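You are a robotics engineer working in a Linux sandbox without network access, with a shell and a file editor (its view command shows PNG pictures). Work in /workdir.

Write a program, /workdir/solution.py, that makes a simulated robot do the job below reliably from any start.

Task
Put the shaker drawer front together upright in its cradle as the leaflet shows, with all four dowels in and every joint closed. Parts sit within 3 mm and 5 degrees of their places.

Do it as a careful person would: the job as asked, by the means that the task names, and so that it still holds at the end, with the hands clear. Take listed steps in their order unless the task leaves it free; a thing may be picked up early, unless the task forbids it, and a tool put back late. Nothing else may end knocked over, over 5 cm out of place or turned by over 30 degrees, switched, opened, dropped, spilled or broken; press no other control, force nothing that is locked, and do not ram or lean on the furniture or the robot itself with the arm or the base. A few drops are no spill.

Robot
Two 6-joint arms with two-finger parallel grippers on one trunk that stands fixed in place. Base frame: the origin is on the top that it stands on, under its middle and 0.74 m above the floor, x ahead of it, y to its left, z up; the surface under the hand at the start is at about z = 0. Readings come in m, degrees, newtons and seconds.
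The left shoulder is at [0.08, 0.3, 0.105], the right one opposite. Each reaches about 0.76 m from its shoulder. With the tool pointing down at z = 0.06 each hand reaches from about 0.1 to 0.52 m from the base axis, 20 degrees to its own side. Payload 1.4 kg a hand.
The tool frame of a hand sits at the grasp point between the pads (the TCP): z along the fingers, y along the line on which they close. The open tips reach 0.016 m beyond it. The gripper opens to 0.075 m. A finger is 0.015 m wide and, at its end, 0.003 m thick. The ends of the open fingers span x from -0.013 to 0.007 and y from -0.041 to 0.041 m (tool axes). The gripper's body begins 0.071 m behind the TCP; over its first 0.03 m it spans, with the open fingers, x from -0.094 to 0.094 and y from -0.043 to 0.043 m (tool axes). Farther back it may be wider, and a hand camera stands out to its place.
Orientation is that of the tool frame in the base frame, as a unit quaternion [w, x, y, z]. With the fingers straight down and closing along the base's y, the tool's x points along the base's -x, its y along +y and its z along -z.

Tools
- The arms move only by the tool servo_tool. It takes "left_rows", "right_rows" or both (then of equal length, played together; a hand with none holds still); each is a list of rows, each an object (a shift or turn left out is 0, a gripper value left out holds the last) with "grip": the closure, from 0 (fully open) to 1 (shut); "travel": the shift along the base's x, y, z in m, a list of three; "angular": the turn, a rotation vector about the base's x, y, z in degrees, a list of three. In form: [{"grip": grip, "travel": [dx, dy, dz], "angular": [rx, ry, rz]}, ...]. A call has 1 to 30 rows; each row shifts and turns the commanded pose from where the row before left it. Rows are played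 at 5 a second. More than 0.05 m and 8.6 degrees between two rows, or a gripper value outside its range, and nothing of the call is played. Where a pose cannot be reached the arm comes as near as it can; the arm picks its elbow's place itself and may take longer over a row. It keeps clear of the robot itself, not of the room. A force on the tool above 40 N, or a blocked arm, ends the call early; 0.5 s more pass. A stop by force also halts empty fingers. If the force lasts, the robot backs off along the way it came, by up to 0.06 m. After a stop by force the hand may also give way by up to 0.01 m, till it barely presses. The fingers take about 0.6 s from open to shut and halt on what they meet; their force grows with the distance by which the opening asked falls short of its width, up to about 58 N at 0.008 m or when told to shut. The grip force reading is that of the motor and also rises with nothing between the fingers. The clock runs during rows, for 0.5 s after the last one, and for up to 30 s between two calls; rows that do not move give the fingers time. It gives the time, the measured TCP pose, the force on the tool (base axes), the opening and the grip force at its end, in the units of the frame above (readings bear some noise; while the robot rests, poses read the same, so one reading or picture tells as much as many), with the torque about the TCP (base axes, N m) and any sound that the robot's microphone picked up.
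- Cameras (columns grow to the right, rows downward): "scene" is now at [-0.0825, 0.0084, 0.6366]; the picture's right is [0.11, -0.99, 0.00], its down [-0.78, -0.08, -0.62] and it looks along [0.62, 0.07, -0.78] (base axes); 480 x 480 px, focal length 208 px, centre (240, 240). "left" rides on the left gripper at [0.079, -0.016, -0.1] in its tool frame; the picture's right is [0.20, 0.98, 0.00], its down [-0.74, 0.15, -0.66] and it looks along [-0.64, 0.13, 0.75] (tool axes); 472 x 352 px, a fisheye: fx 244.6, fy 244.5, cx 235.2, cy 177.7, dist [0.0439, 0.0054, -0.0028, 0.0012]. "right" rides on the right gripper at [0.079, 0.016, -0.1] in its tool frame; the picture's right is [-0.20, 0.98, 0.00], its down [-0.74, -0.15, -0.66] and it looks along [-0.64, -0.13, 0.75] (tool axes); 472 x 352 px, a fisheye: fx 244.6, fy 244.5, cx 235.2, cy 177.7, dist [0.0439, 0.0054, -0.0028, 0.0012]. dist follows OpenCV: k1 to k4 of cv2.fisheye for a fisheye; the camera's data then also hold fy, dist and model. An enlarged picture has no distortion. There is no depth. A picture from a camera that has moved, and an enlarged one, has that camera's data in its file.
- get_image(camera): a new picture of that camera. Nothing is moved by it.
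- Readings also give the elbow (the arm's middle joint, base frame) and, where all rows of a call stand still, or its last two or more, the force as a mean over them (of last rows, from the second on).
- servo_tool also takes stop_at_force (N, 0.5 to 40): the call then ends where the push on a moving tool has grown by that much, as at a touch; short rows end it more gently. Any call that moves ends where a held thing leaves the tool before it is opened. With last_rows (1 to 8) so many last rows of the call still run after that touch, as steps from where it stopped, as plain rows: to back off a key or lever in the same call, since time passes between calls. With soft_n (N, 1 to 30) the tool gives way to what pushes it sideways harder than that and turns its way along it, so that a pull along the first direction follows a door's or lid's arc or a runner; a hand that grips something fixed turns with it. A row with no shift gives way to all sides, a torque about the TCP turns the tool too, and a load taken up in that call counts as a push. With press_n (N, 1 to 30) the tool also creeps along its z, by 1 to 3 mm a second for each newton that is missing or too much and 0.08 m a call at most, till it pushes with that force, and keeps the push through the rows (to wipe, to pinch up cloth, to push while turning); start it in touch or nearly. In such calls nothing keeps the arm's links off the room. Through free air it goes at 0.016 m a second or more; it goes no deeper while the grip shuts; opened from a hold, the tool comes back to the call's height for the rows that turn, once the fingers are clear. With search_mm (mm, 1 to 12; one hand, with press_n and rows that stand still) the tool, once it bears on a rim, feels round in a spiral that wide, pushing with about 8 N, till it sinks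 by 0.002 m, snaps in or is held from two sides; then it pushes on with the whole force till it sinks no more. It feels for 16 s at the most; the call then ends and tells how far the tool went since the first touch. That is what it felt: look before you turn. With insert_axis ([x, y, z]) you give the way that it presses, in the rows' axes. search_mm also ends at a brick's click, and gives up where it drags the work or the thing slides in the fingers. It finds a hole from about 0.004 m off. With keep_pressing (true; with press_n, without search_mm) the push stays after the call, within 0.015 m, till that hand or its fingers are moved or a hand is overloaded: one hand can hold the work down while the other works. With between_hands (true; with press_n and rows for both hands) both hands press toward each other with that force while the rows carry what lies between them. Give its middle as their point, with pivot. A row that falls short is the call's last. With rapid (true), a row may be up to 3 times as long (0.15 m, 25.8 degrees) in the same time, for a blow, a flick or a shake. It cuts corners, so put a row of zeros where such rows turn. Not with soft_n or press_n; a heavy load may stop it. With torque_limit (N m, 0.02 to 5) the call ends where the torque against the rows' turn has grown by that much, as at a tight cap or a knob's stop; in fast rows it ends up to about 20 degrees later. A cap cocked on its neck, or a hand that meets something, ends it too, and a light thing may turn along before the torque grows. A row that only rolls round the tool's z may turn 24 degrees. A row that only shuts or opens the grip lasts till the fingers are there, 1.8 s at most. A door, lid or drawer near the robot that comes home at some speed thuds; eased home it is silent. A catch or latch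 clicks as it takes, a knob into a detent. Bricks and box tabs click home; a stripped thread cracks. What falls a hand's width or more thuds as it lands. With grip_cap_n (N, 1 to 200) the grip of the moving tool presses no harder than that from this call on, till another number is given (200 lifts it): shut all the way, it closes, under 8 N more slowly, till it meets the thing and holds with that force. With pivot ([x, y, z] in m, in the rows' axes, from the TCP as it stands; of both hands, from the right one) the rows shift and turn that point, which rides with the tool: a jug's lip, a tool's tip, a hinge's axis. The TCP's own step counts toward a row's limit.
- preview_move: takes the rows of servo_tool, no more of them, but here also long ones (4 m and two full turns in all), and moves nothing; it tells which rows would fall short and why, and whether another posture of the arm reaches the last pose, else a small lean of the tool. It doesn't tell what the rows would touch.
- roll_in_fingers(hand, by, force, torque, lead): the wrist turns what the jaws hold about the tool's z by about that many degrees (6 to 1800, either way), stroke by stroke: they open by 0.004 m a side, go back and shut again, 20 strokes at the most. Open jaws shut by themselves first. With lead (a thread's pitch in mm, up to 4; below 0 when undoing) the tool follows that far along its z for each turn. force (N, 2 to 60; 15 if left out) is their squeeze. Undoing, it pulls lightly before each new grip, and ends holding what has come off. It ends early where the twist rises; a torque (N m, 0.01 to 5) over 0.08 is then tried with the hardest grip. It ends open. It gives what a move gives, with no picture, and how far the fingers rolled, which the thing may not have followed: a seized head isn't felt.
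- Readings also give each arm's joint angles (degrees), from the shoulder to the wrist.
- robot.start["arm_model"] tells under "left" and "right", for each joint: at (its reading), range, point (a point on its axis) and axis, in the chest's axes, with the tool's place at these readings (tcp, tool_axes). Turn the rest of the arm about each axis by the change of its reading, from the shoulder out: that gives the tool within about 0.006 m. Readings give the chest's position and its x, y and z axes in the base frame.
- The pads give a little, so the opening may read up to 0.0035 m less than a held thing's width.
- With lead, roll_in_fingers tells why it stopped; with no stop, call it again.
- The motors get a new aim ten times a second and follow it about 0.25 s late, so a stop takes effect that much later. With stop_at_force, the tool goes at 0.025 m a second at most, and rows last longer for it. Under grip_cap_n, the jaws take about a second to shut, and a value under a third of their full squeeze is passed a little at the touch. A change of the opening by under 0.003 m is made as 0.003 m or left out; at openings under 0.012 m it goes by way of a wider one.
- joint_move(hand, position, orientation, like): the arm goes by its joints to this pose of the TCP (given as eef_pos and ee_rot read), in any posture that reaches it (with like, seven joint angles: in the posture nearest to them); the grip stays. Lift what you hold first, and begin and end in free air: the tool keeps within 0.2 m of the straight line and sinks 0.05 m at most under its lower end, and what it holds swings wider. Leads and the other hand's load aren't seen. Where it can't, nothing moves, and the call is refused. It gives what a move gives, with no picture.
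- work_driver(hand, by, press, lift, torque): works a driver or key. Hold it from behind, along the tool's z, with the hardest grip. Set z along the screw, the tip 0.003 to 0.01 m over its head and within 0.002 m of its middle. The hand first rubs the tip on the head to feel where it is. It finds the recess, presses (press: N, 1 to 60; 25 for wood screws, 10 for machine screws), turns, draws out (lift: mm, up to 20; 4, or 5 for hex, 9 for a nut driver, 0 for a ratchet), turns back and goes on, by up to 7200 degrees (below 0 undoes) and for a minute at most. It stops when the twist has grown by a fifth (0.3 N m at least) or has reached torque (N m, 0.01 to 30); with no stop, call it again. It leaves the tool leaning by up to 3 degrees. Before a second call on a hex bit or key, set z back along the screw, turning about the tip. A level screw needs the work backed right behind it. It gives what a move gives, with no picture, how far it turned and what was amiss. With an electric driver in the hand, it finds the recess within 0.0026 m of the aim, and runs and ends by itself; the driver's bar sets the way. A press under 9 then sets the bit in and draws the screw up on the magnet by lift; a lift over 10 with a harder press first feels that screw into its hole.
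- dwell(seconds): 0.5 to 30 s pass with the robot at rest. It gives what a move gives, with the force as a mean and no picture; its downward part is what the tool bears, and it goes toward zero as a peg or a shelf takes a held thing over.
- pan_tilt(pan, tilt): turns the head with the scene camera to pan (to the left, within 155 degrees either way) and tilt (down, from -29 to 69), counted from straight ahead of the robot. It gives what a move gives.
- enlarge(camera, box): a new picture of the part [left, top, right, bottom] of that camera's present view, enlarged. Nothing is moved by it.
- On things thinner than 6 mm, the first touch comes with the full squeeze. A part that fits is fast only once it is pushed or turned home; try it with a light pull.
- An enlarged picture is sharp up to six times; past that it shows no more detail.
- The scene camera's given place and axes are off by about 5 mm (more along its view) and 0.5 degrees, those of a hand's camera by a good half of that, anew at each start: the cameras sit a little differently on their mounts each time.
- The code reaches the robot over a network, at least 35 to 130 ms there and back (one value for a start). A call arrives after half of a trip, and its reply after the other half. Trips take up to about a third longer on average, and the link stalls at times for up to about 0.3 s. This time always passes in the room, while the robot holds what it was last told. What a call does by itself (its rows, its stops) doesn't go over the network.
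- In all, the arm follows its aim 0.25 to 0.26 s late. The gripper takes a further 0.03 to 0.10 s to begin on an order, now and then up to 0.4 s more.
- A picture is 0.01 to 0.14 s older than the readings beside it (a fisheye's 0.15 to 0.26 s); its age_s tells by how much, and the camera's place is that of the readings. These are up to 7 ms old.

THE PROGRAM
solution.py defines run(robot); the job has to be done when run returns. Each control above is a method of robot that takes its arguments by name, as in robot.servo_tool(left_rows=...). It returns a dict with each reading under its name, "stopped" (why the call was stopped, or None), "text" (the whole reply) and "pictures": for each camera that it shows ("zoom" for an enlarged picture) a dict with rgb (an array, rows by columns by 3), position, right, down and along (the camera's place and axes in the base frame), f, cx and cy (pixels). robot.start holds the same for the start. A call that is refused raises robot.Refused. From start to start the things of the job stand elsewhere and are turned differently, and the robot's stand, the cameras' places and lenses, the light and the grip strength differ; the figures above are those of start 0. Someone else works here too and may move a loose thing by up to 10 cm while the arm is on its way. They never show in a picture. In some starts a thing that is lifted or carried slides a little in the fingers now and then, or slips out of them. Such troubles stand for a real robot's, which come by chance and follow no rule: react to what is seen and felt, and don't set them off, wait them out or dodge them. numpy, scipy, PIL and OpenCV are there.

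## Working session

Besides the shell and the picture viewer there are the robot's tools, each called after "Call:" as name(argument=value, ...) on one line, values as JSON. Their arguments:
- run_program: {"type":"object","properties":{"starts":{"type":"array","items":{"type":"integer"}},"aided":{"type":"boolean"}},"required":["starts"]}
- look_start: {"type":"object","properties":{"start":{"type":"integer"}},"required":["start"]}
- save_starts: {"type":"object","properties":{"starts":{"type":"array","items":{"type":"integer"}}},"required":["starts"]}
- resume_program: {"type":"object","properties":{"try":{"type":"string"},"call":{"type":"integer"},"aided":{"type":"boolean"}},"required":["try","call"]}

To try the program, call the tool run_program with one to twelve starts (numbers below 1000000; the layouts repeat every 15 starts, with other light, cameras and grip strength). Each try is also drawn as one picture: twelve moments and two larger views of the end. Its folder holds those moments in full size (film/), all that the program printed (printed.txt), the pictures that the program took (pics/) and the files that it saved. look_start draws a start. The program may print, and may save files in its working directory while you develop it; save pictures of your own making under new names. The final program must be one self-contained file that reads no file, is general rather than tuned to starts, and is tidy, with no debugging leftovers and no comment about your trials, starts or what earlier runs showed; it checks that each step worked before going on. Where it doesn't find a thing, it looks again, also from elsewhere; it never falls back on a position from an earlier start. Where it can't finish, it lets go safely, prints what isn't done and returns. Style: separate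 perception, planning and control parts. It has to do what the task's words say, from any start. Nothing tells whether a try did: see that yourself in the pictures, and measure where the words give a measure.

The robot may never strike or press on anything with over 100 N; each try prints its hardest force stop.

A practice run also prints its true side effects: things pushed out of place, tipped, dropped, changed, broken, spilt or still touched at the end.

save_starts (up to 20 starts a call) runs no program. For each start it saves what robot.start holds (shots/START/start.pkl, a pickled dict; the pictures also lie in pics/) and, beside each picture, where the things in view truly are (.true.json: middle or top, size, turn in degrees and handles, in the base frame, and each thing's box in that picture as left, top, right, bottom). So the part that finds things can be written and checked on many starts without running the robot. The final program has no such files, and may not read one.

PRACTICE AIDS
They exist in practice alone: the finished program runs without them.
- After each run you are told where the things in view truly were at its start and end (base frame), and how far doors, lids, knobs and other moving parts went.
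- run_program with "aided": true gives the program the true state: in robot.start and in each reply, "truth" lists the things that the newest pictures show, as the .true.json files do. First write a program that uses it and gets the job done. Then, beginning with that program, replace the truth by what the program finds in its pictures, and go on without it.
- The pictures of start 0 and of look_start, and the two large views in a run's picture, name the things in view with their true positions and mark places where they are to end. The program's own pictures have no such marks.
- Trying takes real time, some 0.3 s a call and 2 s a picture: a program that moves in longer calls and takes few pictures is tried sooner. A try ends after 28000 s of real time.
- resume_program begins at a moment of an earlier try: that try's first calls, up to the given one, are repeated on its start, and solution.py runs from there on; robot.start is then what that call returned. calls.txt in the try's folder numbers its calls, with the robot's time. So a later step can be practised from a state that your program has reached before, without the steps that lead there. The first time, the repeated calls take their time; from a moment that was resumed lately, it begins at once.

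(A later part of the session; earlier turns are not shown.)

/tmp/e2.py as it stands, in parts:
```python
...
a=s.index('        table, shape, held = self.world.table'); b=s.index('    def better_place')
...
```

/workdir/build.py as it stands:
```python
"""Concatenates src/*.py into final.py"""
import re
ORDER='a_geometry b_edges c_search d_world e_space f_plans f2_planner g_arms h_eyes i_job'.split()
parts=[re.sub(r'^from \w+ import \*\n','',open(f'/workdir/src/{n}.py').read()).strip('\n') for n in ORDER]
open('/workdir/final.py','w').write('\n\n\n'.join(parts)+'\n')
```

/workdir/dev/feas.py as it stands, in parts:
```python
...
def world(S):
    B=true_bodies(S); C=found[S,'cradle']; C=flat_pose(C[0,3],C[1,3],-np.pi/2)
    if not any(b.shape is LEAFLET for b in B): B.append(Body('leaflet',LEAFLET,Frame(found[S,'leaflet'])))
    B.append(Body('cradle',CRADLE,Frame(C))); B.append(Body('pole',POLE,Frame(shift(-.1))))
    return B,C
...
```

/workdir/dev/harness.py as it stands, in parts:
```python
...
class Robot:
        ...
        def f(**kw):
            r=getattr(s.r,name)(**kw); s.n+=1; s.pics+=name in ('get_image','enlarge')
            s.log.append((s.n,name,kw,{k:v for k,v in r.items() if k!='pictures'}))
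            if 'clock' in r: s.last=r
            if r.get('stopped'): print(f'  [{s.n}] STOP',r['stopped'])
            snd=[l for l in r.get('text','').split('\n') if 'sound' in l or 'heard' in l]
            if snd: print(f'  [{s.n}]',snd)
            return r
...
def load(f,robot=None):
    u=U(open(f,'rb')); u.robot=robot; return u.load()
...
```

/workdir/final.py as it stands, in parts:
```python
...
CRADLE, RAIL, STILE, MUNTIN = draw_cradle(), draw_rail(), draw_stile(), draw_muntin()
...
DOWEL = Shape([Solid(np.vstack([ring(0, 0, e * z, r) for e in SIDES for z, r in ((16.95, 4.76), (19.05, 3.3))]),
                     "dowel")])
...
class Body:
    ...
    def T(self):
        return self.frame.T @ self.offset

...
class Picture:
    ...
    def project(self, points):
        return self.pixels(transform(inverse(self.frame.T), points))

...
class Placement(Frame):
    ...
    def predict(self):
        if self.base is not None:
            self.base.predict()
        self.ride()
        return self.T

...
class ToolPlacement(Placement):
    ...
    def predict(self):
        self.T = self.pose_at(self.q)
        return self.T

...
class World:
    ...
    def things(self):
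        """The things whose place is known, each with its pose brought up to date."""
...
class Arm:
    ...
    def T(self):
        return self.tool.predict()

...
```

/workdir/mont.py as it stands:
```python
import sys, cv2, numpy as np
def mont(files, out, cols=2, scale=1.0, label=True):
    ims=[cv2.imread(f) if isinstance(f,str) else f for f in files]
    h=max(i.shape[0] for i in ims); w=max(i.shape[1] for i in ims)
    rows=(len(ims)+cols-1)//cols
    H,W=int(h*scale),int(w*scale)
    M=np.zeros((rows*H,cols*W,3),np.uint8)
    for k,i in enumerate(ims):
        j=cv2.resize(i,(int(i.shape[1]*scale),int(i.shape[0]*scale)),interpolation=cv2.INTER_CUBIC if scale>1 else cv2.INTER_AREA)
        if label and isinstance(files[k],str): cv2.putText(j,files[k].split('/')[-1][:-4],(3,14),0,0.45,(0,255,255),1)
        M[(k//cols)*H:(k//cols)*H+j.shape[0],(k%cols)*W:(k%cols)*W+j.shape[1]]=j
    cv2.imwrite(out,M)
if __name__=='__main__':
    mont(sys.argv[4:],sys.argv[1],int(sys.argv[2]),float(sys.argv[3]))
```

Call:
run_program(starts=[103,1,3,5,6,9], aided=true)

```text
start 103: the program ran to its end; ended at 518 s after 323 calls; force stops 0; side effects: none; picture: runs/032_start103/film.png
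truly, at the start (base frame, m): grooved rail middle [0.208, 0.342, 0.025], turned -100.0 degrees; grooved rail middle [0.153, -0.159, 0.025], turned -92.0 degrees; middle muntin middle [0.495, 0.423, 0.064], turned -77.0 degrees; end stile middle [0.476, 0.506, 0.064], turned -77.0 degrees; inset panel middle [0.441, -0.313, 0.06], turned -72.0 degrees; wooden dowel middle [0.242, -0.234, 0.025], turned 3.0 degrees; end stile middle [0.513, 0.34, 0.064], turned 103.0 degrees; inset panel middle [0.521, -0.287, 0.06], turned -72.0 degrees; wooden dowel middle [0.24, -0.194, 0.025], turned 3.0 degrees; wooden dowel middle [0.244, -0.274, 0.025], turned 3.0 degrees; panel holder middle [0.481, -0.3, 0.013], turned -72.0 degrees; dowel holder middle [0.241, -0.214, 0.01], turned -87.0 degrees; stile holder middle [0.495, 0.423, 0.01], turned -77.0 degrees; leaflet middle [0.535, 0.051, 0.133], turned -87.0 degrees
truly, at the end (base frame, m): grooved rail middle [0.33, 0.061, 0.037], turned 90.0 degrees; grooved rail middle [0.263, -0.074, 0.04], turned -91.0 degrees; middle muntin middle [0.453, 0.273, 0.011], turned -98.0 degrees; end stile middle [0.417, 0.465, 0.021], turned -77.0 degrees; inset panel middle [0.374, -0.064, 0.045], turned -35.0 degrees; wooden dowel middle [0.367, -0.251, 0.005], turned -64.0 degrees; end stile middle [0.415, 0.182, 0.025], turned -174.0 degrees; inset panel middle [0.521, -0.287, 0.06], turned -72.0 degrees; wooden dowel middle [0.224, -0.202, 0.024], turned -74.0 degrees; wooden dowel middle [0.329, -0.177, 0.005], turned 29.0 degrees
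-2.4  2.8]
left [-0.5 -0.6  0.5 -0.   0.1  0.1]
@58 stock
stock  rail[-0.4 -0.7  0.5  0.   0.2  0.1]
== first lower dowel left 1.3 [ 0.   0.  15.5] 160 0.0095
  moved leaflet [ 3.  -0.2  1.7 -0.  -0.1  0.1]
shut 0.008 [-1.3  1.7  0.8] 39.5
  [85] ['heard: thud']
DROP 0 first lower dowel share 0.74 from [345. 187. 168.] [([0.346, 0.105, 0.017], 90), ([0.242, -0.234, 0.025], 0), ([0.24, -0.194, 0.025], 0), ([0.244, -0.274, 0.025], 0)]
== second lower dowel right 1.07 [ 0.   0.  15.5] 165 0.0095
shut 0.0083 [-0.2  0.8  1.3] 13.6
shut 0.0083 [-0.4 -0.9 -1.1] 14.6
firm [-0.   0.   0.   0.1  0.   0. ]
DROP 1 second lower dowel share 0.26 from [ 269. -173.   74.] [([0.242, -0.234, 0.025], 0), ([0.225, -0.202, 0.024], 90), ([0.244, -0.274, 0.025], 0)]
== first upper dowel left 0.5 [ 0.   0.  15.5] 145 0.0095
shut 0.0087 [ 0.7 -1.8 -0.9] 15.0
DROP 2 first upper dowel share 0.25 from [ 334. -141.  117.] [([0.327, -0.17, 0.005], 90), ([0.225, -0.202, 0.024], 90), ([0.242, -0.275, 0.025], 0)]
== second upper dowel right 0.21 [ 0.   0.  15.5] 155 0.0095
shut 0.0087 [-0.2  0.7 -0.1] 10.7
DROP 3 second upper dowel share 0.88 from [ 334. -130.  205.] [([0.367, -0.251, 0.005], 90), ([0.224, -0.202, 0.024], 90), ([0.329, -0.177, 0.005], 90)]
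== muntin left 0.07 [ 0.  0. 30.] 165 0.04
shut 0.0389 [1.8 0.6 0.4] 59.4
  [193] ['heard: thud']
DROP 4 muntin share 0.59 from [464. 246. 205.] [([0.451, 0.273, 0.03], 100)]
== first stile left 0.04 [ 0.  0. 30.] 160 0.05
shut 0.0493 [3.2 2.5 2.3] 59.6
DROP 5 first stile share 0.26 from [473. 428. 123.] [([0.417, 0.465, 0.021], 105), ([0.513, 0.34, 0.064], 0)]
== second stile left 1.16 [ 0.  0. 30.] 135 0.05
shut 0.0495 [-1.  -0.4  0.3] 59.9
  [246] ['heard: thud']
DROP 6 second stile share 0.36 from [445. 339. 344.] [([0.417, 0.465, 0.021], 105), ([0.415, 0.182, 0.025], 90)]
== first panel right 1.51 [-42.   0.   6.] 140 0.0058
shut 0.0049 [0.7 1.2 1.3] 60.1
  [273] ['heard: thud']
DROP 7 first panel share 0.54 from [414. -72. 300.] [([0.374, -0.064, 0.045], 105), ([0.521, -0.287, 0.06], 0)]
== second panel right 5.71 [28.  0. 18.] 140 0.0058
  moved panel [ 0.8 -0.3 -3.3  0.2  0.8 -0.6]
setback the panel does not show where it was
== top rail left 0.63 [20. -0. -6.] 30 0.019
  moved rail [-11.2   0.   13.1   0.   -0.6   0. ]
  moved rail [ -9.9  -0.  -12.9   0.    0.7  -0. ]
shut 0.0187 [ 0.1 -0.6  0.6] 60.0
DROP 9 top rail share 0.65 from [302. -38. 170.] [([0.33, 0.061, 0.037], 0), ([0.263, -0.074, 0.04], 176)]
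@323 end
552 s real

start 1: the program ran to its end; ended at 60 s after 27 calls; force stops 0; side effects: none; picture: runs/032_start1/film.png
truly, at the start (base frame, m): grooved rail middle [0.291, 0.389, 0.025], turned -89.0 degrees; grooved rail middle [0.168, -0.18, 0.025], turned -90.0 degrees; middle muntin middle [0.531, 0.448, 0.064], turned -61.0 degrees; end stile middle [0.489, 0.522, 0.064], turned -61.0 degrees; inset panel middle [0.472, -0.277, 0.06], turned -92.0 degrees; wooden dowel middle [0.303, -0.253, 0.025], turned 0.0 degrees; wooden dowel middle [0.303, -0.333, 0.025], turned 0.0 degrees; end stile middle [0.572, 0.374, 0.064], turned 119.0 degrees; inset panel middle [0.556, -0.28, 0.06], turned -92.0 degrees; wooden dowel middle [0.303, -0.293, 0.025], turned 0.0 degrees; wooden dowel middle [0.303, -0.373, 0.025], turned 0.0 degrees; dowel holder middle [0.303, -0.313, 0.01], turned -90.0 degrees; panel holder middle [0.514, -0.278, 0.013], turned -92.0 degrees; stile holder middle [0.531, 0.448, 0.01], turned -61.0 degrees; leaflet middle [0.562, 0.047, 0.133], turned -94.0 degrees
truly, at the end (base frame, m): grooved rail middle [0.296, 0.388, 0.025], turned -88.0 degrees; grooved rail middle [0.168, -0.18, 0.025], turned -90.0 degrees; middle muntin middle [0.531, 0.448, 0.064], turned -61.0 degrees; end stile middle [0.489, 0.522, 0.064], turned -61.0 degrees; inset panel middle [0.472, -0.277, 0.06], turned -92.0 degrees; end stile middle [0.572, 0.374, 0.064], turned 119.0 degrees; inset panel middle [0.556, -0.28, 0.06], turned -92.0 degrees; stile holder middle [0.531, 0.448, 0.01], turned -61.0 degrees; leaflet middle [0.562, 0.047, 0.133], turned -94.0 degrees
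@2 stock
  moved rail [-2.8 -4.4  0.  -0.   0.1  0.9]
  moved rail [-4.7  0.   7.8 -0.  -0.1  0.1]
  moved rail [-4.6 -0.  -7.8 -0.   0.  -0.1]
  moved rail [ 9.3 -0.  -4.2  0.  -0.1  0. ]
search scene ['leaflet', 'cradle', 'rail', 'rail', 'stile holder', 'panel holder', 'dowel holder'] not found []
stock 
Fitting the bottom rail.
== bottom rail left 0.24 [0. 0. 6.] 165 0.019
  moved rail [-0.8 -0.1 -9.5 -0.  -0.9  0. ]
  moved rail [ 4.9  0.  11.5 -0.   0.5  0. ]
shut 0.0189 [0.5 1.  1.5] 53.6
  [27] STOP stopped in row 4 (left hand): the held thing left the tool; the commanded pose is now the measured one
workdir/src/i_job.py", line 243, in approach
    self.hands.go_near(arm, over, np.array([40, 25, 15, 8])[:, None] * MM * UP, 0.0)
    ~~~~~~~~~~~~~~~~~~^^^^^^^^^^^^^^^^^^^^^^^^^^^^^^^^^^^^^^^^^^^^^^^^^^^^^^^^^^^^^^
  File "/workdir/src/i_job.py", line 41, in go_near
    self.travel(arm, postures[np.argmax(np.minimum(fitness, 1.0))])
    ~~~~~~~~~~~^^^^^^^^^^^^^^^^^^^^^^^^^^^^^^^^^^^^^^^^^^^^^^^^^^^^
  File "/workdir/src/i_job.py", line 25, in travel
    arm.follow([arm.tool.readings_for(q) for q in route[1:]])
    ~~~~~~~~~~^^^^^^^^^^^^^^^^^^^^^^^^^^^^^^^^^^^^^^^^^^^^^^^
  File "/workdir/src/g_arms.py", line 125, in follow
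    self.play(nominal.forward(np.stack([np.interp(stations, lengths, joint) for joint in q.T], 1)))
    ~~~~~~~~~^^^^^^^^^^^^^^^^^^^^^^^^^^^^^^^^^^^^^^^^^^^^^^^^^^^^^^^^^^^^^^^^^^^^^^^^^^^^^^^^^^^^^^
  File "/workdir/src/g_arms.py", line 86, in play
    self._play_call(poses[first:first + 31], {} if grip is None else {"grip": grip}, options)
    ~~~~~~~~~~~~~~~^^^^^^^^^^^^^^^^^^^^^^^^^^^^^^^^^^^^^^^^^^^^^^^^^^^^^^^^^^^^^^^^^^^^^^^^^^
  File "/workdir/src/g_arms.py", line 102, in _play_call
    raise Dropped(part)
g_arms.Dropped: a rail slipped out of the fingers

@27 end
90 s real

start 3: the program ran to its end; ended at 36 s after 16 calls; force stops 0; side effects: none; picture: runs/032_start3/film.png
truly, at the start (base frame, m): grooved rail middle [0.142, -0.084, 0.025], turned -91.0 degrees; grooved rail middle [0.1, -0.559, 0.025], turned -96.0 degrees; middle muntin middle [0.443, 0.144, 0.064], turned -77.0 degrees; end stile middle [0.424, 0.227, 0.064], turned -77.0 degrees; inset panel middle [0.364, -0.588, 0.06], turned -105.0 degrees; wooden dowel middle [0.262, -0.628, 0.025], turned 9.0 degrees; end stile middle [0.462, 0.061, 0.064], turned 103.0 degrees; inset panel middle [0.445, -0.609, 0.06], turned -105.0 degrees; wooden dowel middle [0.268, -0.668, 0.025], turned 9.0 degrees; stile holder middle [0.443, 0.144, 0.01], turned -77.0 degrees; dowel holder middle [0.259, -0.608, 0.01], turned -81.0 degrees; panel holder middle [0.404, -0.598, 0.013], turned -105.0 degrees
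truly, at the end (base frame, m): grooved rail middle [0.142, -0.084, 0.025], turned -91.0 degrees; grooved rail middle [0.1, -0.559, 0.025], turned -96.0 degrees; middle muntin middle [0.443, 0.144, 0.064], turned -77.0 degrees; end stile middle [0.424, 0.227, 0.064], turned -77.0 degrees; inset panel middle [0.364, -0.588, 0.06], turned -105.0 degrees; wooden dowel middle [0.25, -0.549, 0.025], turned 9.0 degrees; wooden dowel middle [0.262, -0.628, 0.025], turned 9.0 degrees; end stile middle [0.462, 0.061, 0.064], turned 103.0 degrees; inset panel middle [0.445, -0.609, 0.06], turned -105.0 degrees; wooden dowel middle [0.256, -0.588, 0.025], turned 9.0 degrees; wooden dowel middle [0.268, -0.668, 0.025], turned 9.0 degrees; dowel holder middle [0.259, -0.608, 0.01], turned -81.0 degrees; panel holder middle [0.404, -0.598, 0.013], turned -105.0 degrees
@3 stock
  moved dowel holder [-13.5  -2.1  -0.   -0.   -0.    2.5]
  moved rail [-8.7 -0.  -8.2 -0.  -0.   0. ]
search scene ['leaflet', 'cradle', 'rail', 'rail', 'stile holder', 'panel holder', 'dowel holder'] not found []
stock 
Fitting the bottom rail.
== bottom rail right 0.18 [0. 0. 6.] 165 0.019
  moved rail [-11.4   0.1 -13.    0.    0.2   0.1]
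  moved rail [-17.6  -0.   12.9   0.   -0.2  -0.1]
Traceback (most recent call last):
  File "/workdir/dev/harness.py", line 105, in session
    try: body(job,fresh,cfg)
         ~~~~^^^^^^^^^^^^^^^
  File "solution.py", line 10, in body
    hands.raise_arms(); job.take_stock(); job.fit(job.slots[0]); job.take_stock()
                                          ~~~~~~~^^^^^^^^^^^^^^
  File "/workdir/src/i_job.py", line 453, in fit
    self.fetch(slot, prospects)
    ~~~~~~~~~~^^^^^^^^^^^^^^^^^
  File "/workdir/src/i_job.py", line 470, in fetch
    self.hands.pick(arm, part, grasp)
    ~~~~~~~~~~~~~~~^^^^^^^^^^^^^^^^^^
  File "/workdir/src/i_job.py", line 105, in pick
    self.grip(arm, part, grasp)
    ~~~~~~~~~^^^^^^^^^^^^^^^^^^
  File "/workdir/src/i_job.py", line 82, in grip
    self.make_sure_of(loose, self.eyes.look(arm, sought=[loose]))
    ~~~~~~~~~~~~~~~~~^^^^^^^^^^^^^^^^^^^^^^^^^^^^^^^^^^^^^^^^^^^^
  File "/workdir/src/i_job.py", line 65, in make_sure_of
    raise Setback(f"the {thing.name} is another way round than it seemed")
g_arms.Setback: the rail is another way round than it seemed

@16 end
65 s real

start 5: the program ran to its end; ended at 515 s after 334 calls; force stops 0; side effects: none; picture: runs/032_start5/film.png
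truly, at the start (base frame, m): grooved rail middle [0.219, 0.383, 0.025], turned -93.0 degrees; grooved rail middle [0.179, -0.223, 0.025], turned -92.0 degrees; middle muntin middle [0.48, 0.473, 0.064], turned -98.0 degrees; end stile middle [0.491, 0.557, 0.064], turned -98.0 degrees; inset panel middle [0.456, -0.284, 0.06], turned -105.0 degrees; wooden dowel middle [0.317, -0.254, 0.025], turned 16.0 degrees; wooden dowel middle [0.34, -0.33, 0.025], turned 16.0 degrees; end stile middle [0.468, 0.389, 0.064], turned 82.0 degrees; inset panel middle [0.537, -0.306, 0.06], turned -105.0 degrees; wooden dowel middle [0.328, -0.292, 0.025], turned 16.0 degrees; wooden dowel middle [0.351, -0.369, 0.025], turned 16.0 degrees; dowel holder middle [0.334, -0.311, 0.01], turned -74.0 degrees; panel holder middle [0.496, -0.295, 0.013], turned -105.0 degrees; stile holder middle [0.48, 0.473, 0.01], turned -98.0 degrees; leaflet middle [0.591, 0.074, 0.133], turned -85.0 degrees
truly, at the end (base frame, m): grooved rail middle [0.38, 0.061, 0.037], turned 90.0 degrees; grooved rail middle [0.27, -0.152, 0.025], turned -92.0 degrees; middle muntin middle [0.45, 0.111, 0.01], turned -176.0 degrees; end stile middle [0.4, 0.569, 0.01], turned -28.0 degrees; inset panel middle [0.474, -0.252, 0.078], turned -103.0 degrees; wooden dowel middle [0.494, -0.126, 0.005], turned -39.0 degrees; wooden dowel middle [0.382, -0.325, 0.005], turned 34.0 degrees; end stile middle [0.505, 0.104, 0.047], turned 95.0 degrees; inset panel middle [0.537, -0.307, 0.06], turned -105.0 degrees; wooden dowel middle [0.319, -0.296, 0.032], turned 9.0 degrees; wooden dowel middle [0.409, -0.223, 0.005], turned 20.0 degrees
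1] F [ 0.5 -1.5 -0.3]
left [-0.4 -0.6  0.5 -0.   0.1  0.1]
@62 stock
stock  rail[-0.4 -0.7  0.6 -0.   0.2  0.1]
== first lower dowel left 2.07 [ 0.   0.  15.5] 135 0.0095
shut 0.0083 [ 0.6 -1.2  1.3] 33.1
  [90] ['heard: thud']
DROP 0 first lower dowel share 0.36 from [424. -48. 150.] [([0.494, -0.126, 0.005], 90), ([0.34, -0.33, 0.025], 0), ([0.329, -0.292, 0.025], 0), ([0.351, -0.368, 0.025], 0)]
== second lower dowel right 1.05 [ 0.   0.  15.5] 165 0.0095
shut 0.0087 [0.5 0.  1.4] 13.6
shut 0.0087 [ 0.  -0.3 -0.8] 12.8
firm [-0.1 -0.4  0.2  0.2  0.  -0. ]
DROP 1 second lower dowel share 0.11 from [ 330. -279.   59.] [([0.494, -0.126, 0.005], 90), ([0.339, -0.33, 0.025], 0), ([0.32, -0.295, 0.032], 37), ([0.351, -0.369, 0.025], 0)]
== first upper dowel right 2.47 [ 0.   0.  15.5] 125 0.0095
shut 0.0083 [ 0.2  0.4 -0.1] 33.5
  [146] ['heard: thud']
DROP 2 first upper dowel share 0.38 from [ 456. -258.  192.] [([0.494, -0.126, 0.005], 90), ([0.339, -0.33, 0.025], 0), ([0.32, -0.295, 0.032], 37), ([0.409, -0.223, 0.005], 90)]
== second upper dowel right 0.19 [ 0.   0.  15.5] 155 0.0095
shut 0.0087 [-0.2 -0.6  0.2] 11.4
DROP 3 second upper dowel share 0.35 from [ 375. -265.  113.] [([0.494, -0.126, 0.005], 90), ([0.382, -0.325, 0.005], 90), ([0.319, -0.296, 0.032], 36), ([0.409, -0.223, 0.005], 90)]
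== muntin left 0.1 [ 0.  0. 30.] 160 0.04
shut 0.0393 [1.2 0.6 0. ] 51.2
  [199] ['heard: thud']
DROP 4 muntin share 0.80 from [435. 161. 177.] [([0.468, 0.115, 0.01], 90)]
== first stile left 0.33 [ 0.  0. 30.] 150 0.05
shut 0.0493 [2.3 2.7 2.7] 50.9
DROP 5 first stile share 0.01 from [492. 558.  96.] [([0.4, 0.569, 0.01], 90), ([0.468, 0.389, 0.064], 0)]
== second stile left 1.52 [ 0.  0. 30.] 130 0.05
shut 0.0495 [-1.   0.  -0.2] 50.7
  [256] ['heard: thud']
DROP 6 second stile share 0.71 from [483.  66. 179.] [([0.4, 0.569, 0.01], 90), ([0.505, 0.104, 0.047], 31)]
== first panel right 1.72 [28. -0. 18.] 135 0.0058
shut 0.0051 [-2.3  0.8  0.6] 50.9
DROP 7 first panel share 0.29 from [ 487. -187.  131.] [([0.474, -0.252, 0.078], 0), ([0.537, -0.307, 0.06], 0)]
== second panel right 2.7 [-28.   0.  42.] 125 0.0058
  moved panel [-0.  -1.9 -0.2 -0.3 -0.4  0.3]
setback the panel does not show where it was
== top rail left 2.85 [-20.  -0.  -6.] 30 0.019
  moved rail [-13.7   0.  -12.5   0.    0.8  -0. ]
shut 0.0189 [-0.7  3.7 -0.1] 51.2
DROP 9 top rail share 0.45 from [ 304. -117.  130.] [([0.38, 0.061, 0.037], 0), ([0.27, -0.152, 0.025], 180)]
@334 end
568 s real

start 6: the program ran to its end; ended at 575 s after 352 calls; force stops 0; side effects: none; picture: runs/032_start6/film.png
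truly, at the start (base frame, m): grooved rail middle [0.313, 0.329, 0.025], turned -109.0 degrees; grooved rail middle [0.207, -0.256, 0.025], turned -91.0 degrees; middle muntin middle [0.505, 0.462, 0.064], turned -120.0 degrees; end stile middle [0.547, 0.536, 0.064], turned -120.0 degrees; inset panel middle [0.513, -0.284, 0.06], turned -111.0 degrees; wooden dowel middle [0.278, -0.19, 0.025], turned 21.0 degrees; wooden dowel middle [0.307, -0.265, 0.025], turned 21.0 degrees; end stile middle [0.462, 0.389, 0.064], turned 60.0 degrees; inset panel middle [0.592, -0.315, 0.06], turned -111.0 degrees; wooden dowel middle [0.293, -0.228, 0.025], turned 21.0 degrees; wooden dowel middle [0.322, -0.302, 0.025], turned 21.0 degrees; dowel holder middle [0.3, -0.246, 0.01], turned -69.0 degrees; panel holder middle [0.553, -0.3, 0.013], turned -111.0 degrees; stile holder middle [0.505, 0.462, 0.01], turned -120.0 degrees; leaflet middle [0.58, 0.095, 0.133], turned -102.0 degrees
truly, at the end (base frame, m): grooved rail middle [0.38, 0.061, 0.037], turned 90.0 degrees; grooved rail middle [0.329, -0.144, 0.033], turned -84.0 degrees; middle muntin middle [0.455, 0.21, 0.015], turned -159.0 degrees; end stile middle [0.649, 0.483, 0.01], turned -55.0 degrees; inset panel middle [0.535, -0.287, 0.028], turned -107.0 degrees; wooden dowel middle [0.436, -0.006, 0.005], turned -132.0 degrees; wooden dowel middle [0.302, -0.26, 0.032], turned 30.0 degrees; end stile middle [0.402, 0.437, 0.019], turned 59.0 degrees; inset panel middle [0.595, -0.317, 0.06], turned -111.0 degrees; wooden dowel middle [0.371, -0.203, 0.005], turned 17.0 degrees; wooden dowel middle [0.26, -0.466, 0.005], turned -50.0 degrees
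1]
== first lower dowel left 1.54 [ 0.   0.  15.5] 150 0.0095
shut 0.0083 [0.1 0.3 0.7] 33.2
  moved dowel [ 2.   0.6  0.7  0.5 -3.6 -0.1]
DROP 0 first lower dowel share 0.51 from [401.  71. 160.] [([0.436, -0.006, 0.005], 90), ([0.307, -0.265, 0.025], 0), ([0.293, -0.227, 0.025], 0), ([0.321, -0.302, 0.025], 0)]
== second lower dowel right 1.08 [ 0.   0.  15.5] 165 0.0095
shut 0.0086 [ 0.7 -0.4  1.6] 13.0
shut 0.0086 [ 0.6 -0.1 -1.5] 12.8
firm [-0.1 -0.6  0.6  0.1 -0.  -0. ]
DROP 1 second lower dowel share 0.84 from [ 371. -125.  115.] [([0.436, -0.006, 0.005], 90), ([0.307, -0.265, 0.025], 0), ([0.371, -0.203, 0.005], 90), ([0.321, -0.302, 0.025], 0)]
== first upper dowel left 1.04 [ 0.   0.  15.5] 135 0.0095
shut 0.0086 [-1.7  2.6 -0.3] 11.6
DROP 2 first upper dowel share 0.02 from [ 314. -254.   53.] [([0.436, -0.006, 0.005], 90), ([0.301, -0.258, 0.032], 36), ([0.371, -0.203, 0.005], 90), ([0.321, -0.302, 0.025], 0)]
== second upper dowel right 0.18 [ 0.   0.  15.5] 160 0.0095
shut 0.0086 [ 1.1 -0.4  1.2] 8.7
DROP 3 second upper dowel share 0.16 from [ 344. -278.   81.] [([0.3, -0.258, 0.032], 36), ([0.371, -0.203, 0.005], 90), ([0.316, -0.303, 0.032], 20)]
== muntin left 0.25 [ 0.  0. 30.] 155 0.04
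shut 0.039 [-1.1 -0.3 -0.2] 51.0
  [199] ['heard: thud']
DROP 4 muntin share 0.78 from [436. 162. 179.] [([0.428, 0.209, 0.04], 57)]
== first stile left 1.56 [ 0.  0. 30.] 130 0.05
shut 0.0493 [ 2.9  2.8 -0.2] 51.0
  [227] ['heard: thud']
DROP 5 first stile share 0.44 from [514. 408. 193.] [([0.649, 0.483, 0.01], 90), ([0.462, 0.389, 0.064], 0)]
== second stile left 1.59 [ 0.  0. 30.] 130 0.05
shut 0.0493 [-0.5  0.3  0.2] 50.8
DROP 6 second stile share 0.01 from [461. 392.  96.] [([0.649, 0.483, 0.01], 90), ([0.402, 0.437, 0.019], 103)]
== first panel right 1.61 [28. -0. 18.] 135 0.0058
  moved leaflet [-2.5 -3.1  1.1 -0.   0.5 -1. ]
shut 0.0051 [ 1.4 -1.2  0.2] 50.8
DROP 7 first panel share 0.22 from [ 497. -275.  227.] [([0.535, -0.287, 0.028], 90), ([0.594, -0.315, 0.06], 1)]
== second panel right 3.42 [28. -0.  6.] 120 0.0058
shut 0.0051 [-4.4  2.  -0.2] 51.2
DROP 8 second panel share 0.05 from [ 600. -307.  108.] [([0.535, -0.287, 0.028], 90), ([0.595, -0.317, 0.06], 3)]
== top rail left 2.61 [-20.  -0.  -6.] 30 0.019
  moved rail [-13.9   0.  -13.    0.    0.7   0. ]
shut 0.0189 [-0.9 -0.3 -1. ] 51.6
  [341] ['heard: thud']
DROP 9 top rail share 0.56 from [351. -96. 160.] [([0.38, 0.061, 0.037], 0), ([0.329, -0.144, 0.033], 114)]
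@352 end
609 s real

start 9: the program ran to its end; ended at 544 s after 353 calls; force stops 0; side effects: none; picture: runs/032_start9/film.png
truly, at the start (base frame, m): grooved rail middle [0.222, 0.351, 0.025], turned -91.0 degrees; grooved rail middle [0.178, -0.104, 0.025], turned -78.0 degrees; middle muntin middle [0.399, 0.429, 0.064], turned -74.0 degrees; end stile middle [0.375, 0.51, 0.064], turned -74.0 degrees; inset panel middle [0.414, -0.268, 0.06], turned -82.0 degrees; wooden dowel middle [0.301, -0.237, 0.025], turned 6.0 degrees; wooden dowel middle [0.309, -0.316, 0.025], turned 6.0 degrees; end stile middle [0.423, 0.347, 0.064], turned 106.0 degrees; inset panel middle [0.499, -0.256, 0.06], turned -82.0 degrees; wooden dowel middle [0.305, -0.277, 0.025], turned 6.0 degrees; wooden dowel middle [0.313, -0.356, 0.025], turned 6.0 degrees; panel holder middle [0.457, -0.262, 0.013], turned -82.0 degrees; dowel holder middle [0.307, -0.296, 0.01], turned -84.0 degrees; stile holder middle [0.399, 0.429, 0.01], turned -74.0 degrees; leaflet middle [0.597, 0.146, 0.133], turned -87.0 degrees
truly, at the end (base frame, m): grooved rail middle [0.38, 0.06, 0.037], turned 90.0 degrees; grooved rail middle [0.178, -0.102, 0.025], turned -78.0 degrees; middle muntin middle [0.427, 0.182, 0.022], turned 0.0 degrees; end stile middle [0.374, 0.51, 0.064], turned -75.0 degrees; inset panel middle [0.331, -0.269, 0.022], turned -84.0 degrees; wooden dowel middle [0.294, -0.169, 0.005], turned 68.0 degrees; wooden dowel middle [0.612, -0.111, 0.005], turned -169.0 degrees; end stile middle [0.418, -0.028, 0.042], turned 90.0 degrees; inset panel middle [0.494, -0.245, 0.07], turned -81.0 degrees; wooden dowel middle [0.343, -0.201,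 0.005], turned 87.0 degrees; wooden dowel middle [0.318, -0.179, 0.005], turned -19.0 degrees
truly, parts that move: kitchen light switch turns from -25 (shut) to 25 (open) degrees: 25 at the start, 25 to 25 on the way, 25 at the end
P 0 first lower dowel share 0.25 from [ 355. -178.  141.] [([0.299, -0.175, 0.005], 90), ([0.309, -0.316, 0.025], 0), ([0.305, -0.276, 0.025], 0), ([0.313, -0.356, 0.025], 0)]
== second lower dowel right 1.06 [ 0.   0.  15.5] 165 0.0095
shut 0.0084 [-0.8 -0.5  1.1] 13.0
shut 0.0084 [-0.3  0.  -1.3] 12.4
firm [-0.  -0.6  0.5  0.2  0.1  0. ]
DROP 1 second lower dowel share 0.58 from [ 366. -194.   97.] [([0.299, -0.175, 0.005], 90), ([0.309, -0.316, 0.025], 0), ([0.346, -0.224, 0.019], 0), ([0.313, -0.356, 0.025], 0)]
== first upper dowel left 1.9 [ 0.   0.  15.5] 125 0.0095
shut 0.0084 [-0.3 -0.6 -0.2] 11.7
  [150] ['heard: thud']
DROP 2 first upper dowel share 0.51 from [442. -85. 232.] [([0.299, -0.175, 0.005], 90), ([0.612, -0.111, 0.005], 90), ([0.346, -0.224, 0.019], 0), ([0.313, -0.356, 0.025], 0)]
== second upper dowel right 0.2 [ 0.   0.  15.5] 160 0.0095
shut 0.0087 [-0.1  0.5  1.1] 9.5
  [177] ['heard: thud']
DROP 3 second upper dowel share 0.74 from [ 403. -180.  187.] [([0.299, -0.175, 0.005], 90), ([0.612, -0.111, 0.005], 90), ([0.346, -0.224, 0.019], 0), ([0.348, -0.202, 0.005], 90)]
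== muntin left 0.07 [ 0.  0. 30.] 160 0.04
  moved leaflet [-9.6 -0.  -0.  -0.  -0.1  0.2]
shut 0.0392 [0.4 0.1 1.3] 51.9
  [203] ['heard: thud']
DROP 4 muntin share 0.71 from [430. 217. 180.] [([0.427, 0.182, 0.022], 90)]
== first stile left 0.02 [ 0.  0. 30.] 165 0.05
  moved leaflet [ 9.5 -1.4 -0.8  0.   0.3 -0.5]
shut 0.0493 [-0.4  0.2 -0.1] 51.6
DROP 5 first stile share 0.04 from [380. 513. 102.] [([0.375, 0.51, 0.064], 0), ([0.423, 0.347, 0.064], 0)]
== second stile left 1.5 [ 0.  0. 30.] 130 0.05
shut 0.0496 [ 1.2 -0.6  0.1] 51.3
  [258] ['heard: thud']
DROP 6 second stile share 0.91 from [418. -63. 178.] [([0.374, 0.51, 0.064], 0), ([0.418, -0.028, 0.042], 39)]
== first panel right 3.76 [-42.   0.   6.] 140 0.0058
shut 0.005 [1.1 1.8 1.3] 52.5
DROP 7 first panel share 0.10 from [ 413. -271.  172.] [([0.331, -0.269, 0.022], 90), ([0.499, -0.256, 0.06], 0)]
== second panel left 3.57 [-28.   0.  42.] 105 0.0058
shut 0.005 [ 2.8 -1.8  0.8] 51.7
DROP 8 second panel share 0.27 from [ 500. -192.  144.] [([0.331, -0.269, 0.022], 90), ([0.494, -0.245, 0.07], 9)]
== top rail left 2.56 [ 0. -0. -6.] 30 0.019
  moved rail [-12.6  -0.   13.9  -0.    0.   -0. ]
  moved rail [-12.8  -0.  -13.2   0.    0.6  -0. ]
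shut 0.0188 [ 0.7 -0.6  2.2] 52.0
DROP 9 top rail share 0.09 from [205. -96.  67.] [([0.38, 0.06, 0.037], 0), ([0.178, -0.102, 0.025], 180)]
@353 end
591 s real
```

```bash
cd /workdir; cp final.py solution.py; cat > /tmp/g.py <<'EOF'
import pickle,sys
for run in ('032_start103','032_start5'):
    log,_=pickle.load(open(f'/workdir/runs/{run}/log.pkl','rb'))
    for n,name,kw,r in log:
        if name=='servo_tool' and 66<n<150:
            h=list(kw)[0][:-5]
            if r[h+'_grip_width']<.012: print(run[4:],n,h,kw.get('grip_cap_n'),len(kw[h+'_rows']),r['clock'],r[h+'_grip_width'],r[h+'_gripper_force'])
EOF
python /tmp/g.py
cat > dev/dropset.py <<'EOF'
import harness as H, glob, pickle, numpy as np, cv2
from i_job import *
def samples(runs='032'):
    for run in sorted(glob.glob(f'/workdir/runs/{runs}_*')):
        ks=sorted(int(f.split('_')[-1][:-4]) for f in glob.glob(run+'/drop_*.pkl'))
        for i,k in enumerate(ks): yield run,k,(ks[i-1] if i else None)
def over(run,k): return pickle.load(open(f'{run}/over_{k}.pkl','rb'))
def truth(run,k,name): return [t for t in pickle.load(open(f'{run}/truth_{k}.pkl','rb')) if name in t['name'] and 'holder' not in t['name']]
def fallen(run,k,prev,job,part,at):
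    now=truth(run,k,part.name); old=[t['centre'] for t in truth(run,prev,part.name)] if prev is not None else [p.T[:3,3] for p in job.world.things() if p.shape is part.shape]
    return max(now,key=lambda t:min([np.linalg.norm(np.subtract(t['centre'],o)) for o in old]+[9]))
EOF
cat > /tmp/v.py <<'EOF'
from dropset import *
from mont import mont
ims=[]
for run,k,prev in samples():
    job,part,at,_=H.load(f'{run}/drop_{k}.pkl'); rgb,f,c=over(run,k); t=fallen(run,k,prev,job,part,at)
    lens=job.eyes.lenses['scene']; lens.frame.predict(); px=(lens.project(np.array(t['centre']))*3).astype(int); h=50 if part.shape is DOWEL else 170 if part.shape is RAIL else 100
    im=cv2.resize(np.ascontiguousarray(rgb[max(px[1]-h,0):px[1]+h,max(px[0]-h,0):px[0]+h,::-1]),(220,220)); cv2.putText(im,f'{run.split("start")[1]}/{k} {t["tilt"]}',(2,12),0,.45,(0,255,255),1); ims.append(im)
mont(ims,'/workdir/view/a.jpg',8)
EOF
PYTHONPATH=dev:$PYTHONPATH python /tmp/v.py
```

```text
start103 82 left 12 5 156.3 0.008 39.5
start103 83 left None 10 158.9 0.008 39.9
start103 108 right 12 5 199.2 0.0083 13.6
start103 109 right None 11 202.0 0.0083 14.8
start103 111 right 200 5 204.7 0.0083 14.6
start103 138 left 12 5 245.3 0.0087 15.0
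start103 139 left None 10 247.9 0.0087 15.3
start5 86 left 12 5 153.7 0.0083 33.1
start5 87 left None 10 156.2 0.0083 33.1
start5 88 left None 7 158.2 0.0083 33.0
start5 113 right 12 5 195.5 0.0087 13.6
start5 114 right None 11 198.3 0.0087 13.4
start5 116 right 200 5 200.4 0.0087 12.8
start5 143 right 12 5 236.4 0.0083 33.5
start5 144 right None 13 239.6 0.0083 32.8
```

View /workdir/view/a.jpg

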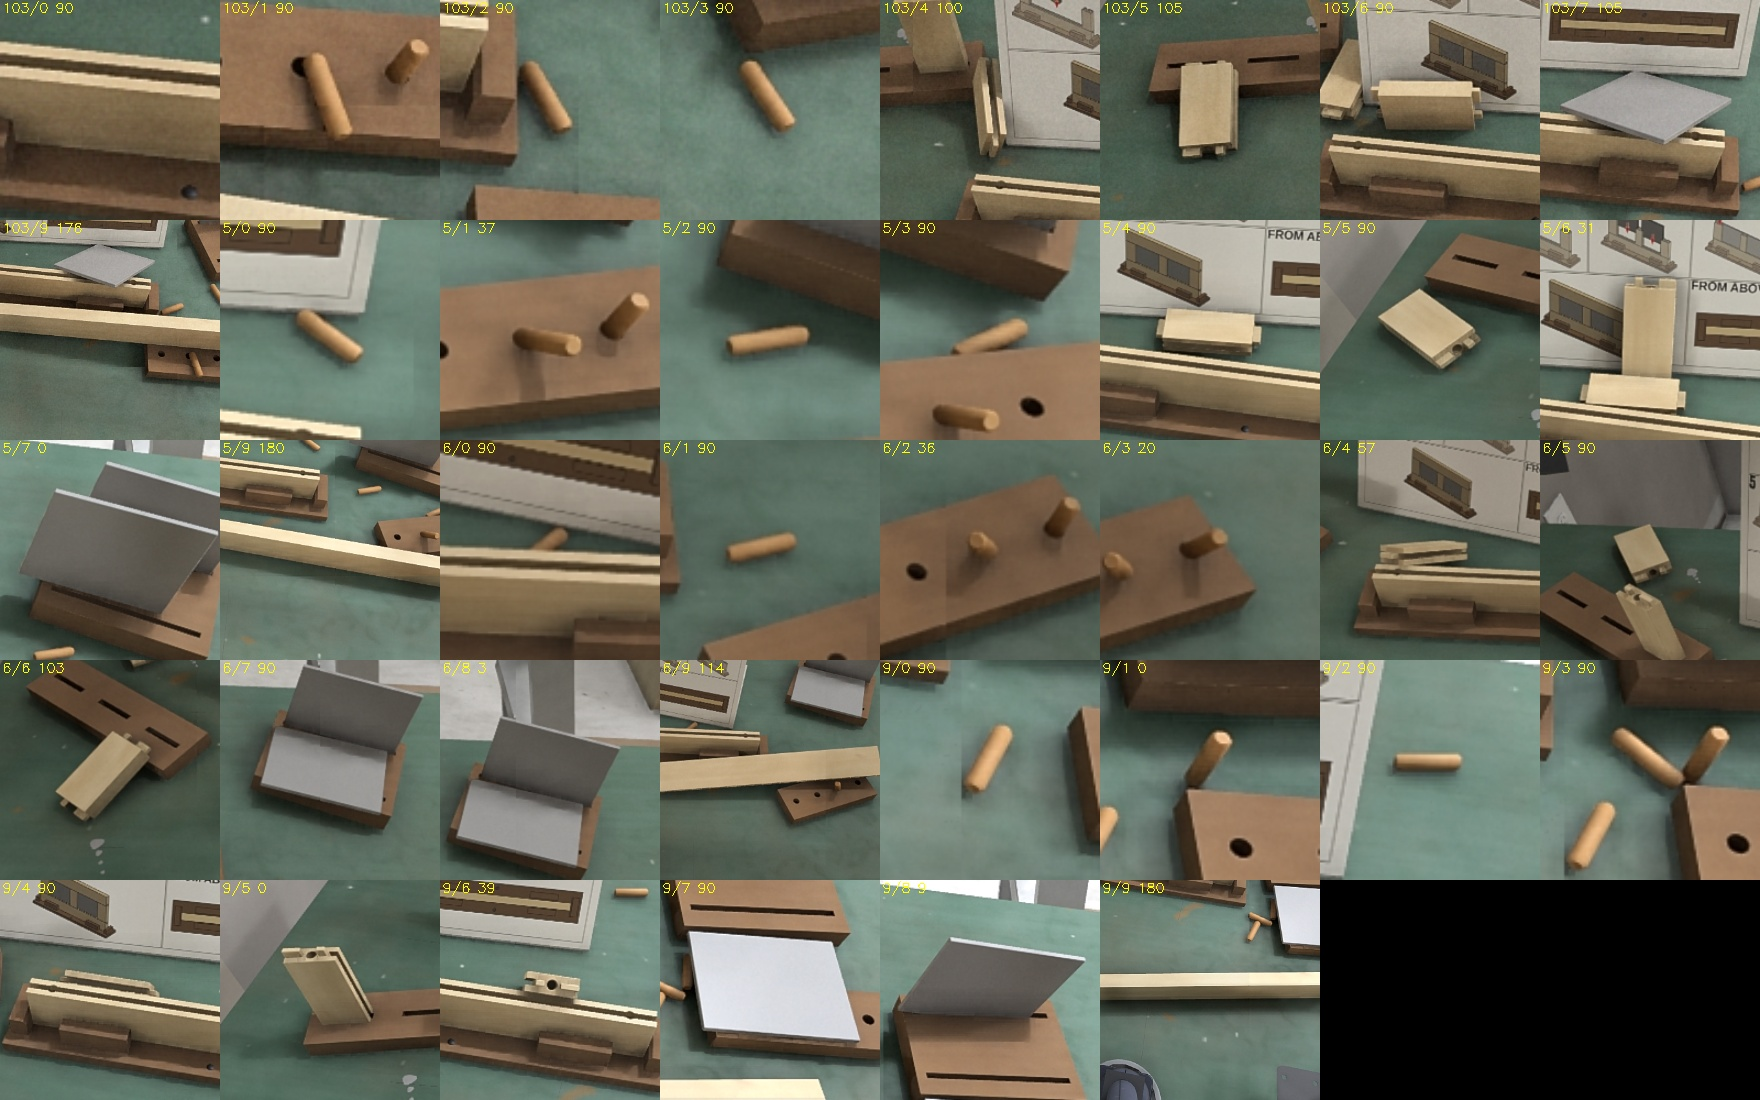

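```bash
cd /workdir && ls && ls bak src dev && diff -r src bak/src_028; cmp solution.py final.py; wc -l src/*
```

```text
__pycache__
b5
bak
build.py
dev
final.py
mont.py
pics
runs
shots
solution.py
src
start0
view
bak:
b2
b3
b4
final_028.py
src0
src_024
src_025
src_027
src_028

dev:
__pycache__
a_geometry_old.py
an.py
c_edges_old.py
cal1.pkl
cal1.py
cal2.pkl
cal2.py
cal3.pkl
cal3.py
cal4.py
calls.py
cfg.json
data.py
drills.py
dropset.py
ex.py
exp014.py
feas.py
feas2.py
feas3.py
feas4.py
feas5.py
feas6.py
fing.py
fing2.py
harness.py
inhand.py
jobs
lg.py
lint.py
lying.py
maps.py
munt.py
polar.py
probe_drop.py
prof.py
replay.py
rp.py
search.pkl
shapes0.py
sides.py
sol_drop.py
sol_main.py
sol_survey.py
sub.py
surveys.py
t.py
t_search.py
t_survey.py
toolsearch.py
viz.py

src:
__pycache__
a_geometry.py
b_edges.py
c_search.py
d_world.py
e_space.py
f2_planner.py
f_plans.py
g_arms.py
h_eyes.py
i_job.py
Binary files src/__pycache__/a_geometry.cpython-313.pyc and bak/src_028/__pycache__/a_geometry.cpython-313.pyc differ
Binary files src/__pycache__/b_edges.cpython-313.pyc and bak/src_028/__pycache__/b_edges.cpython-313.pyc differ
Binary files src/__pycache__/d_world.cpython-313.pyc and bak/src_028/__pycache__/d_world.cpython-313.pyc differ
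Binary files src/__pycache__/f2_planner.cpython-313.pyc and bak/src_028/__pycache__/f2_planner.cpython-313.pyc differ
Binary files src/__pycache__/g_arms.cpython-313.pyc and bak/src_028/__pycache__/g_arms.cpython-313.pyc differ
Binary files src/__pycache__/h_eyes.cpython-313.pyc and bak/src_028/__pycache__/h_eyes.cpython-313.pyc differ
Binary files src/__pycache__/i_job.cpython-313.pyc and bak/src_028/__pycache__/i_job.cpython-313.pyc differ
diff -r src/g_arms.py bak/src_028/g_arms.py
8d7
< FULL_SQUEEZE, LIGHT_SQUEEZE = 200, 12  # caps on the grip, in N; a dowel that slips from a hard grip shoots away
78c77
<     def play(self, aims, grip=None, still_rows=3, **options):
---
>     def play(self, aims, grip=None, still_rows=3):
86c85
<             self._play_call(poses[first:first + 31], {} if grip is None else {"grip": grip}, options)
---
>             self._play_call(poses[first:first + 31], {} if grip is None else {"grip": grip})
88c87
<     def _play_call(self, poses, grip, options):
---
>     def _play_call(self, poses, grip):
93c92
<             reply = self.robot.servo_tool(**{self.hand + "_rows": rows}, **options)
---
>             reply = self.robot.servo_tool(**{self.hand + "_rows": rows})
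209c208
<     def shut(self, squeeze=FULL_SQUEEZE):
---
>     def shut(self):
211c210
<         self.play([self.aim], 1.0, 4, grip_cap_n=squeeze)
---
>         self.play([self.aim], 1.0, 4)
diff -r src/i_job.py bak/src_028/i_job.py
93c93
<             arm.shut(LIGHT_SQUEEZE if part.shape is DOWEL else FULL_SQUEEZE)
---
>             arm.shut()
255,256d254
<             if slot.shape is DOWEL:
<                 self.arm.shut(FULL_SQUEEZE)
      0 src/__pycache__
    334 src/a_geometry.py
    381 src/b_edges.py
    118 src/c_search.py
    370 src/d_world.py
    153 src/e_space.py
    242 src/f2_planner.py
    181 src/f_plans.py
    223 src/g_arms.py
    169 src/h_eyes.py
    538 src/i_job.py
   2709 totalwc: src/__pycache__: Is a directory
```

```bash
cd /workdir && mkdir -p bak/src_light && cp src/*.py bak/src_light/ && cp bak/src_028/*.py src/ && python build.py && cmp final.py bak/final_028.py && cmp solution.py final.py && echo same
```

```text
same
```

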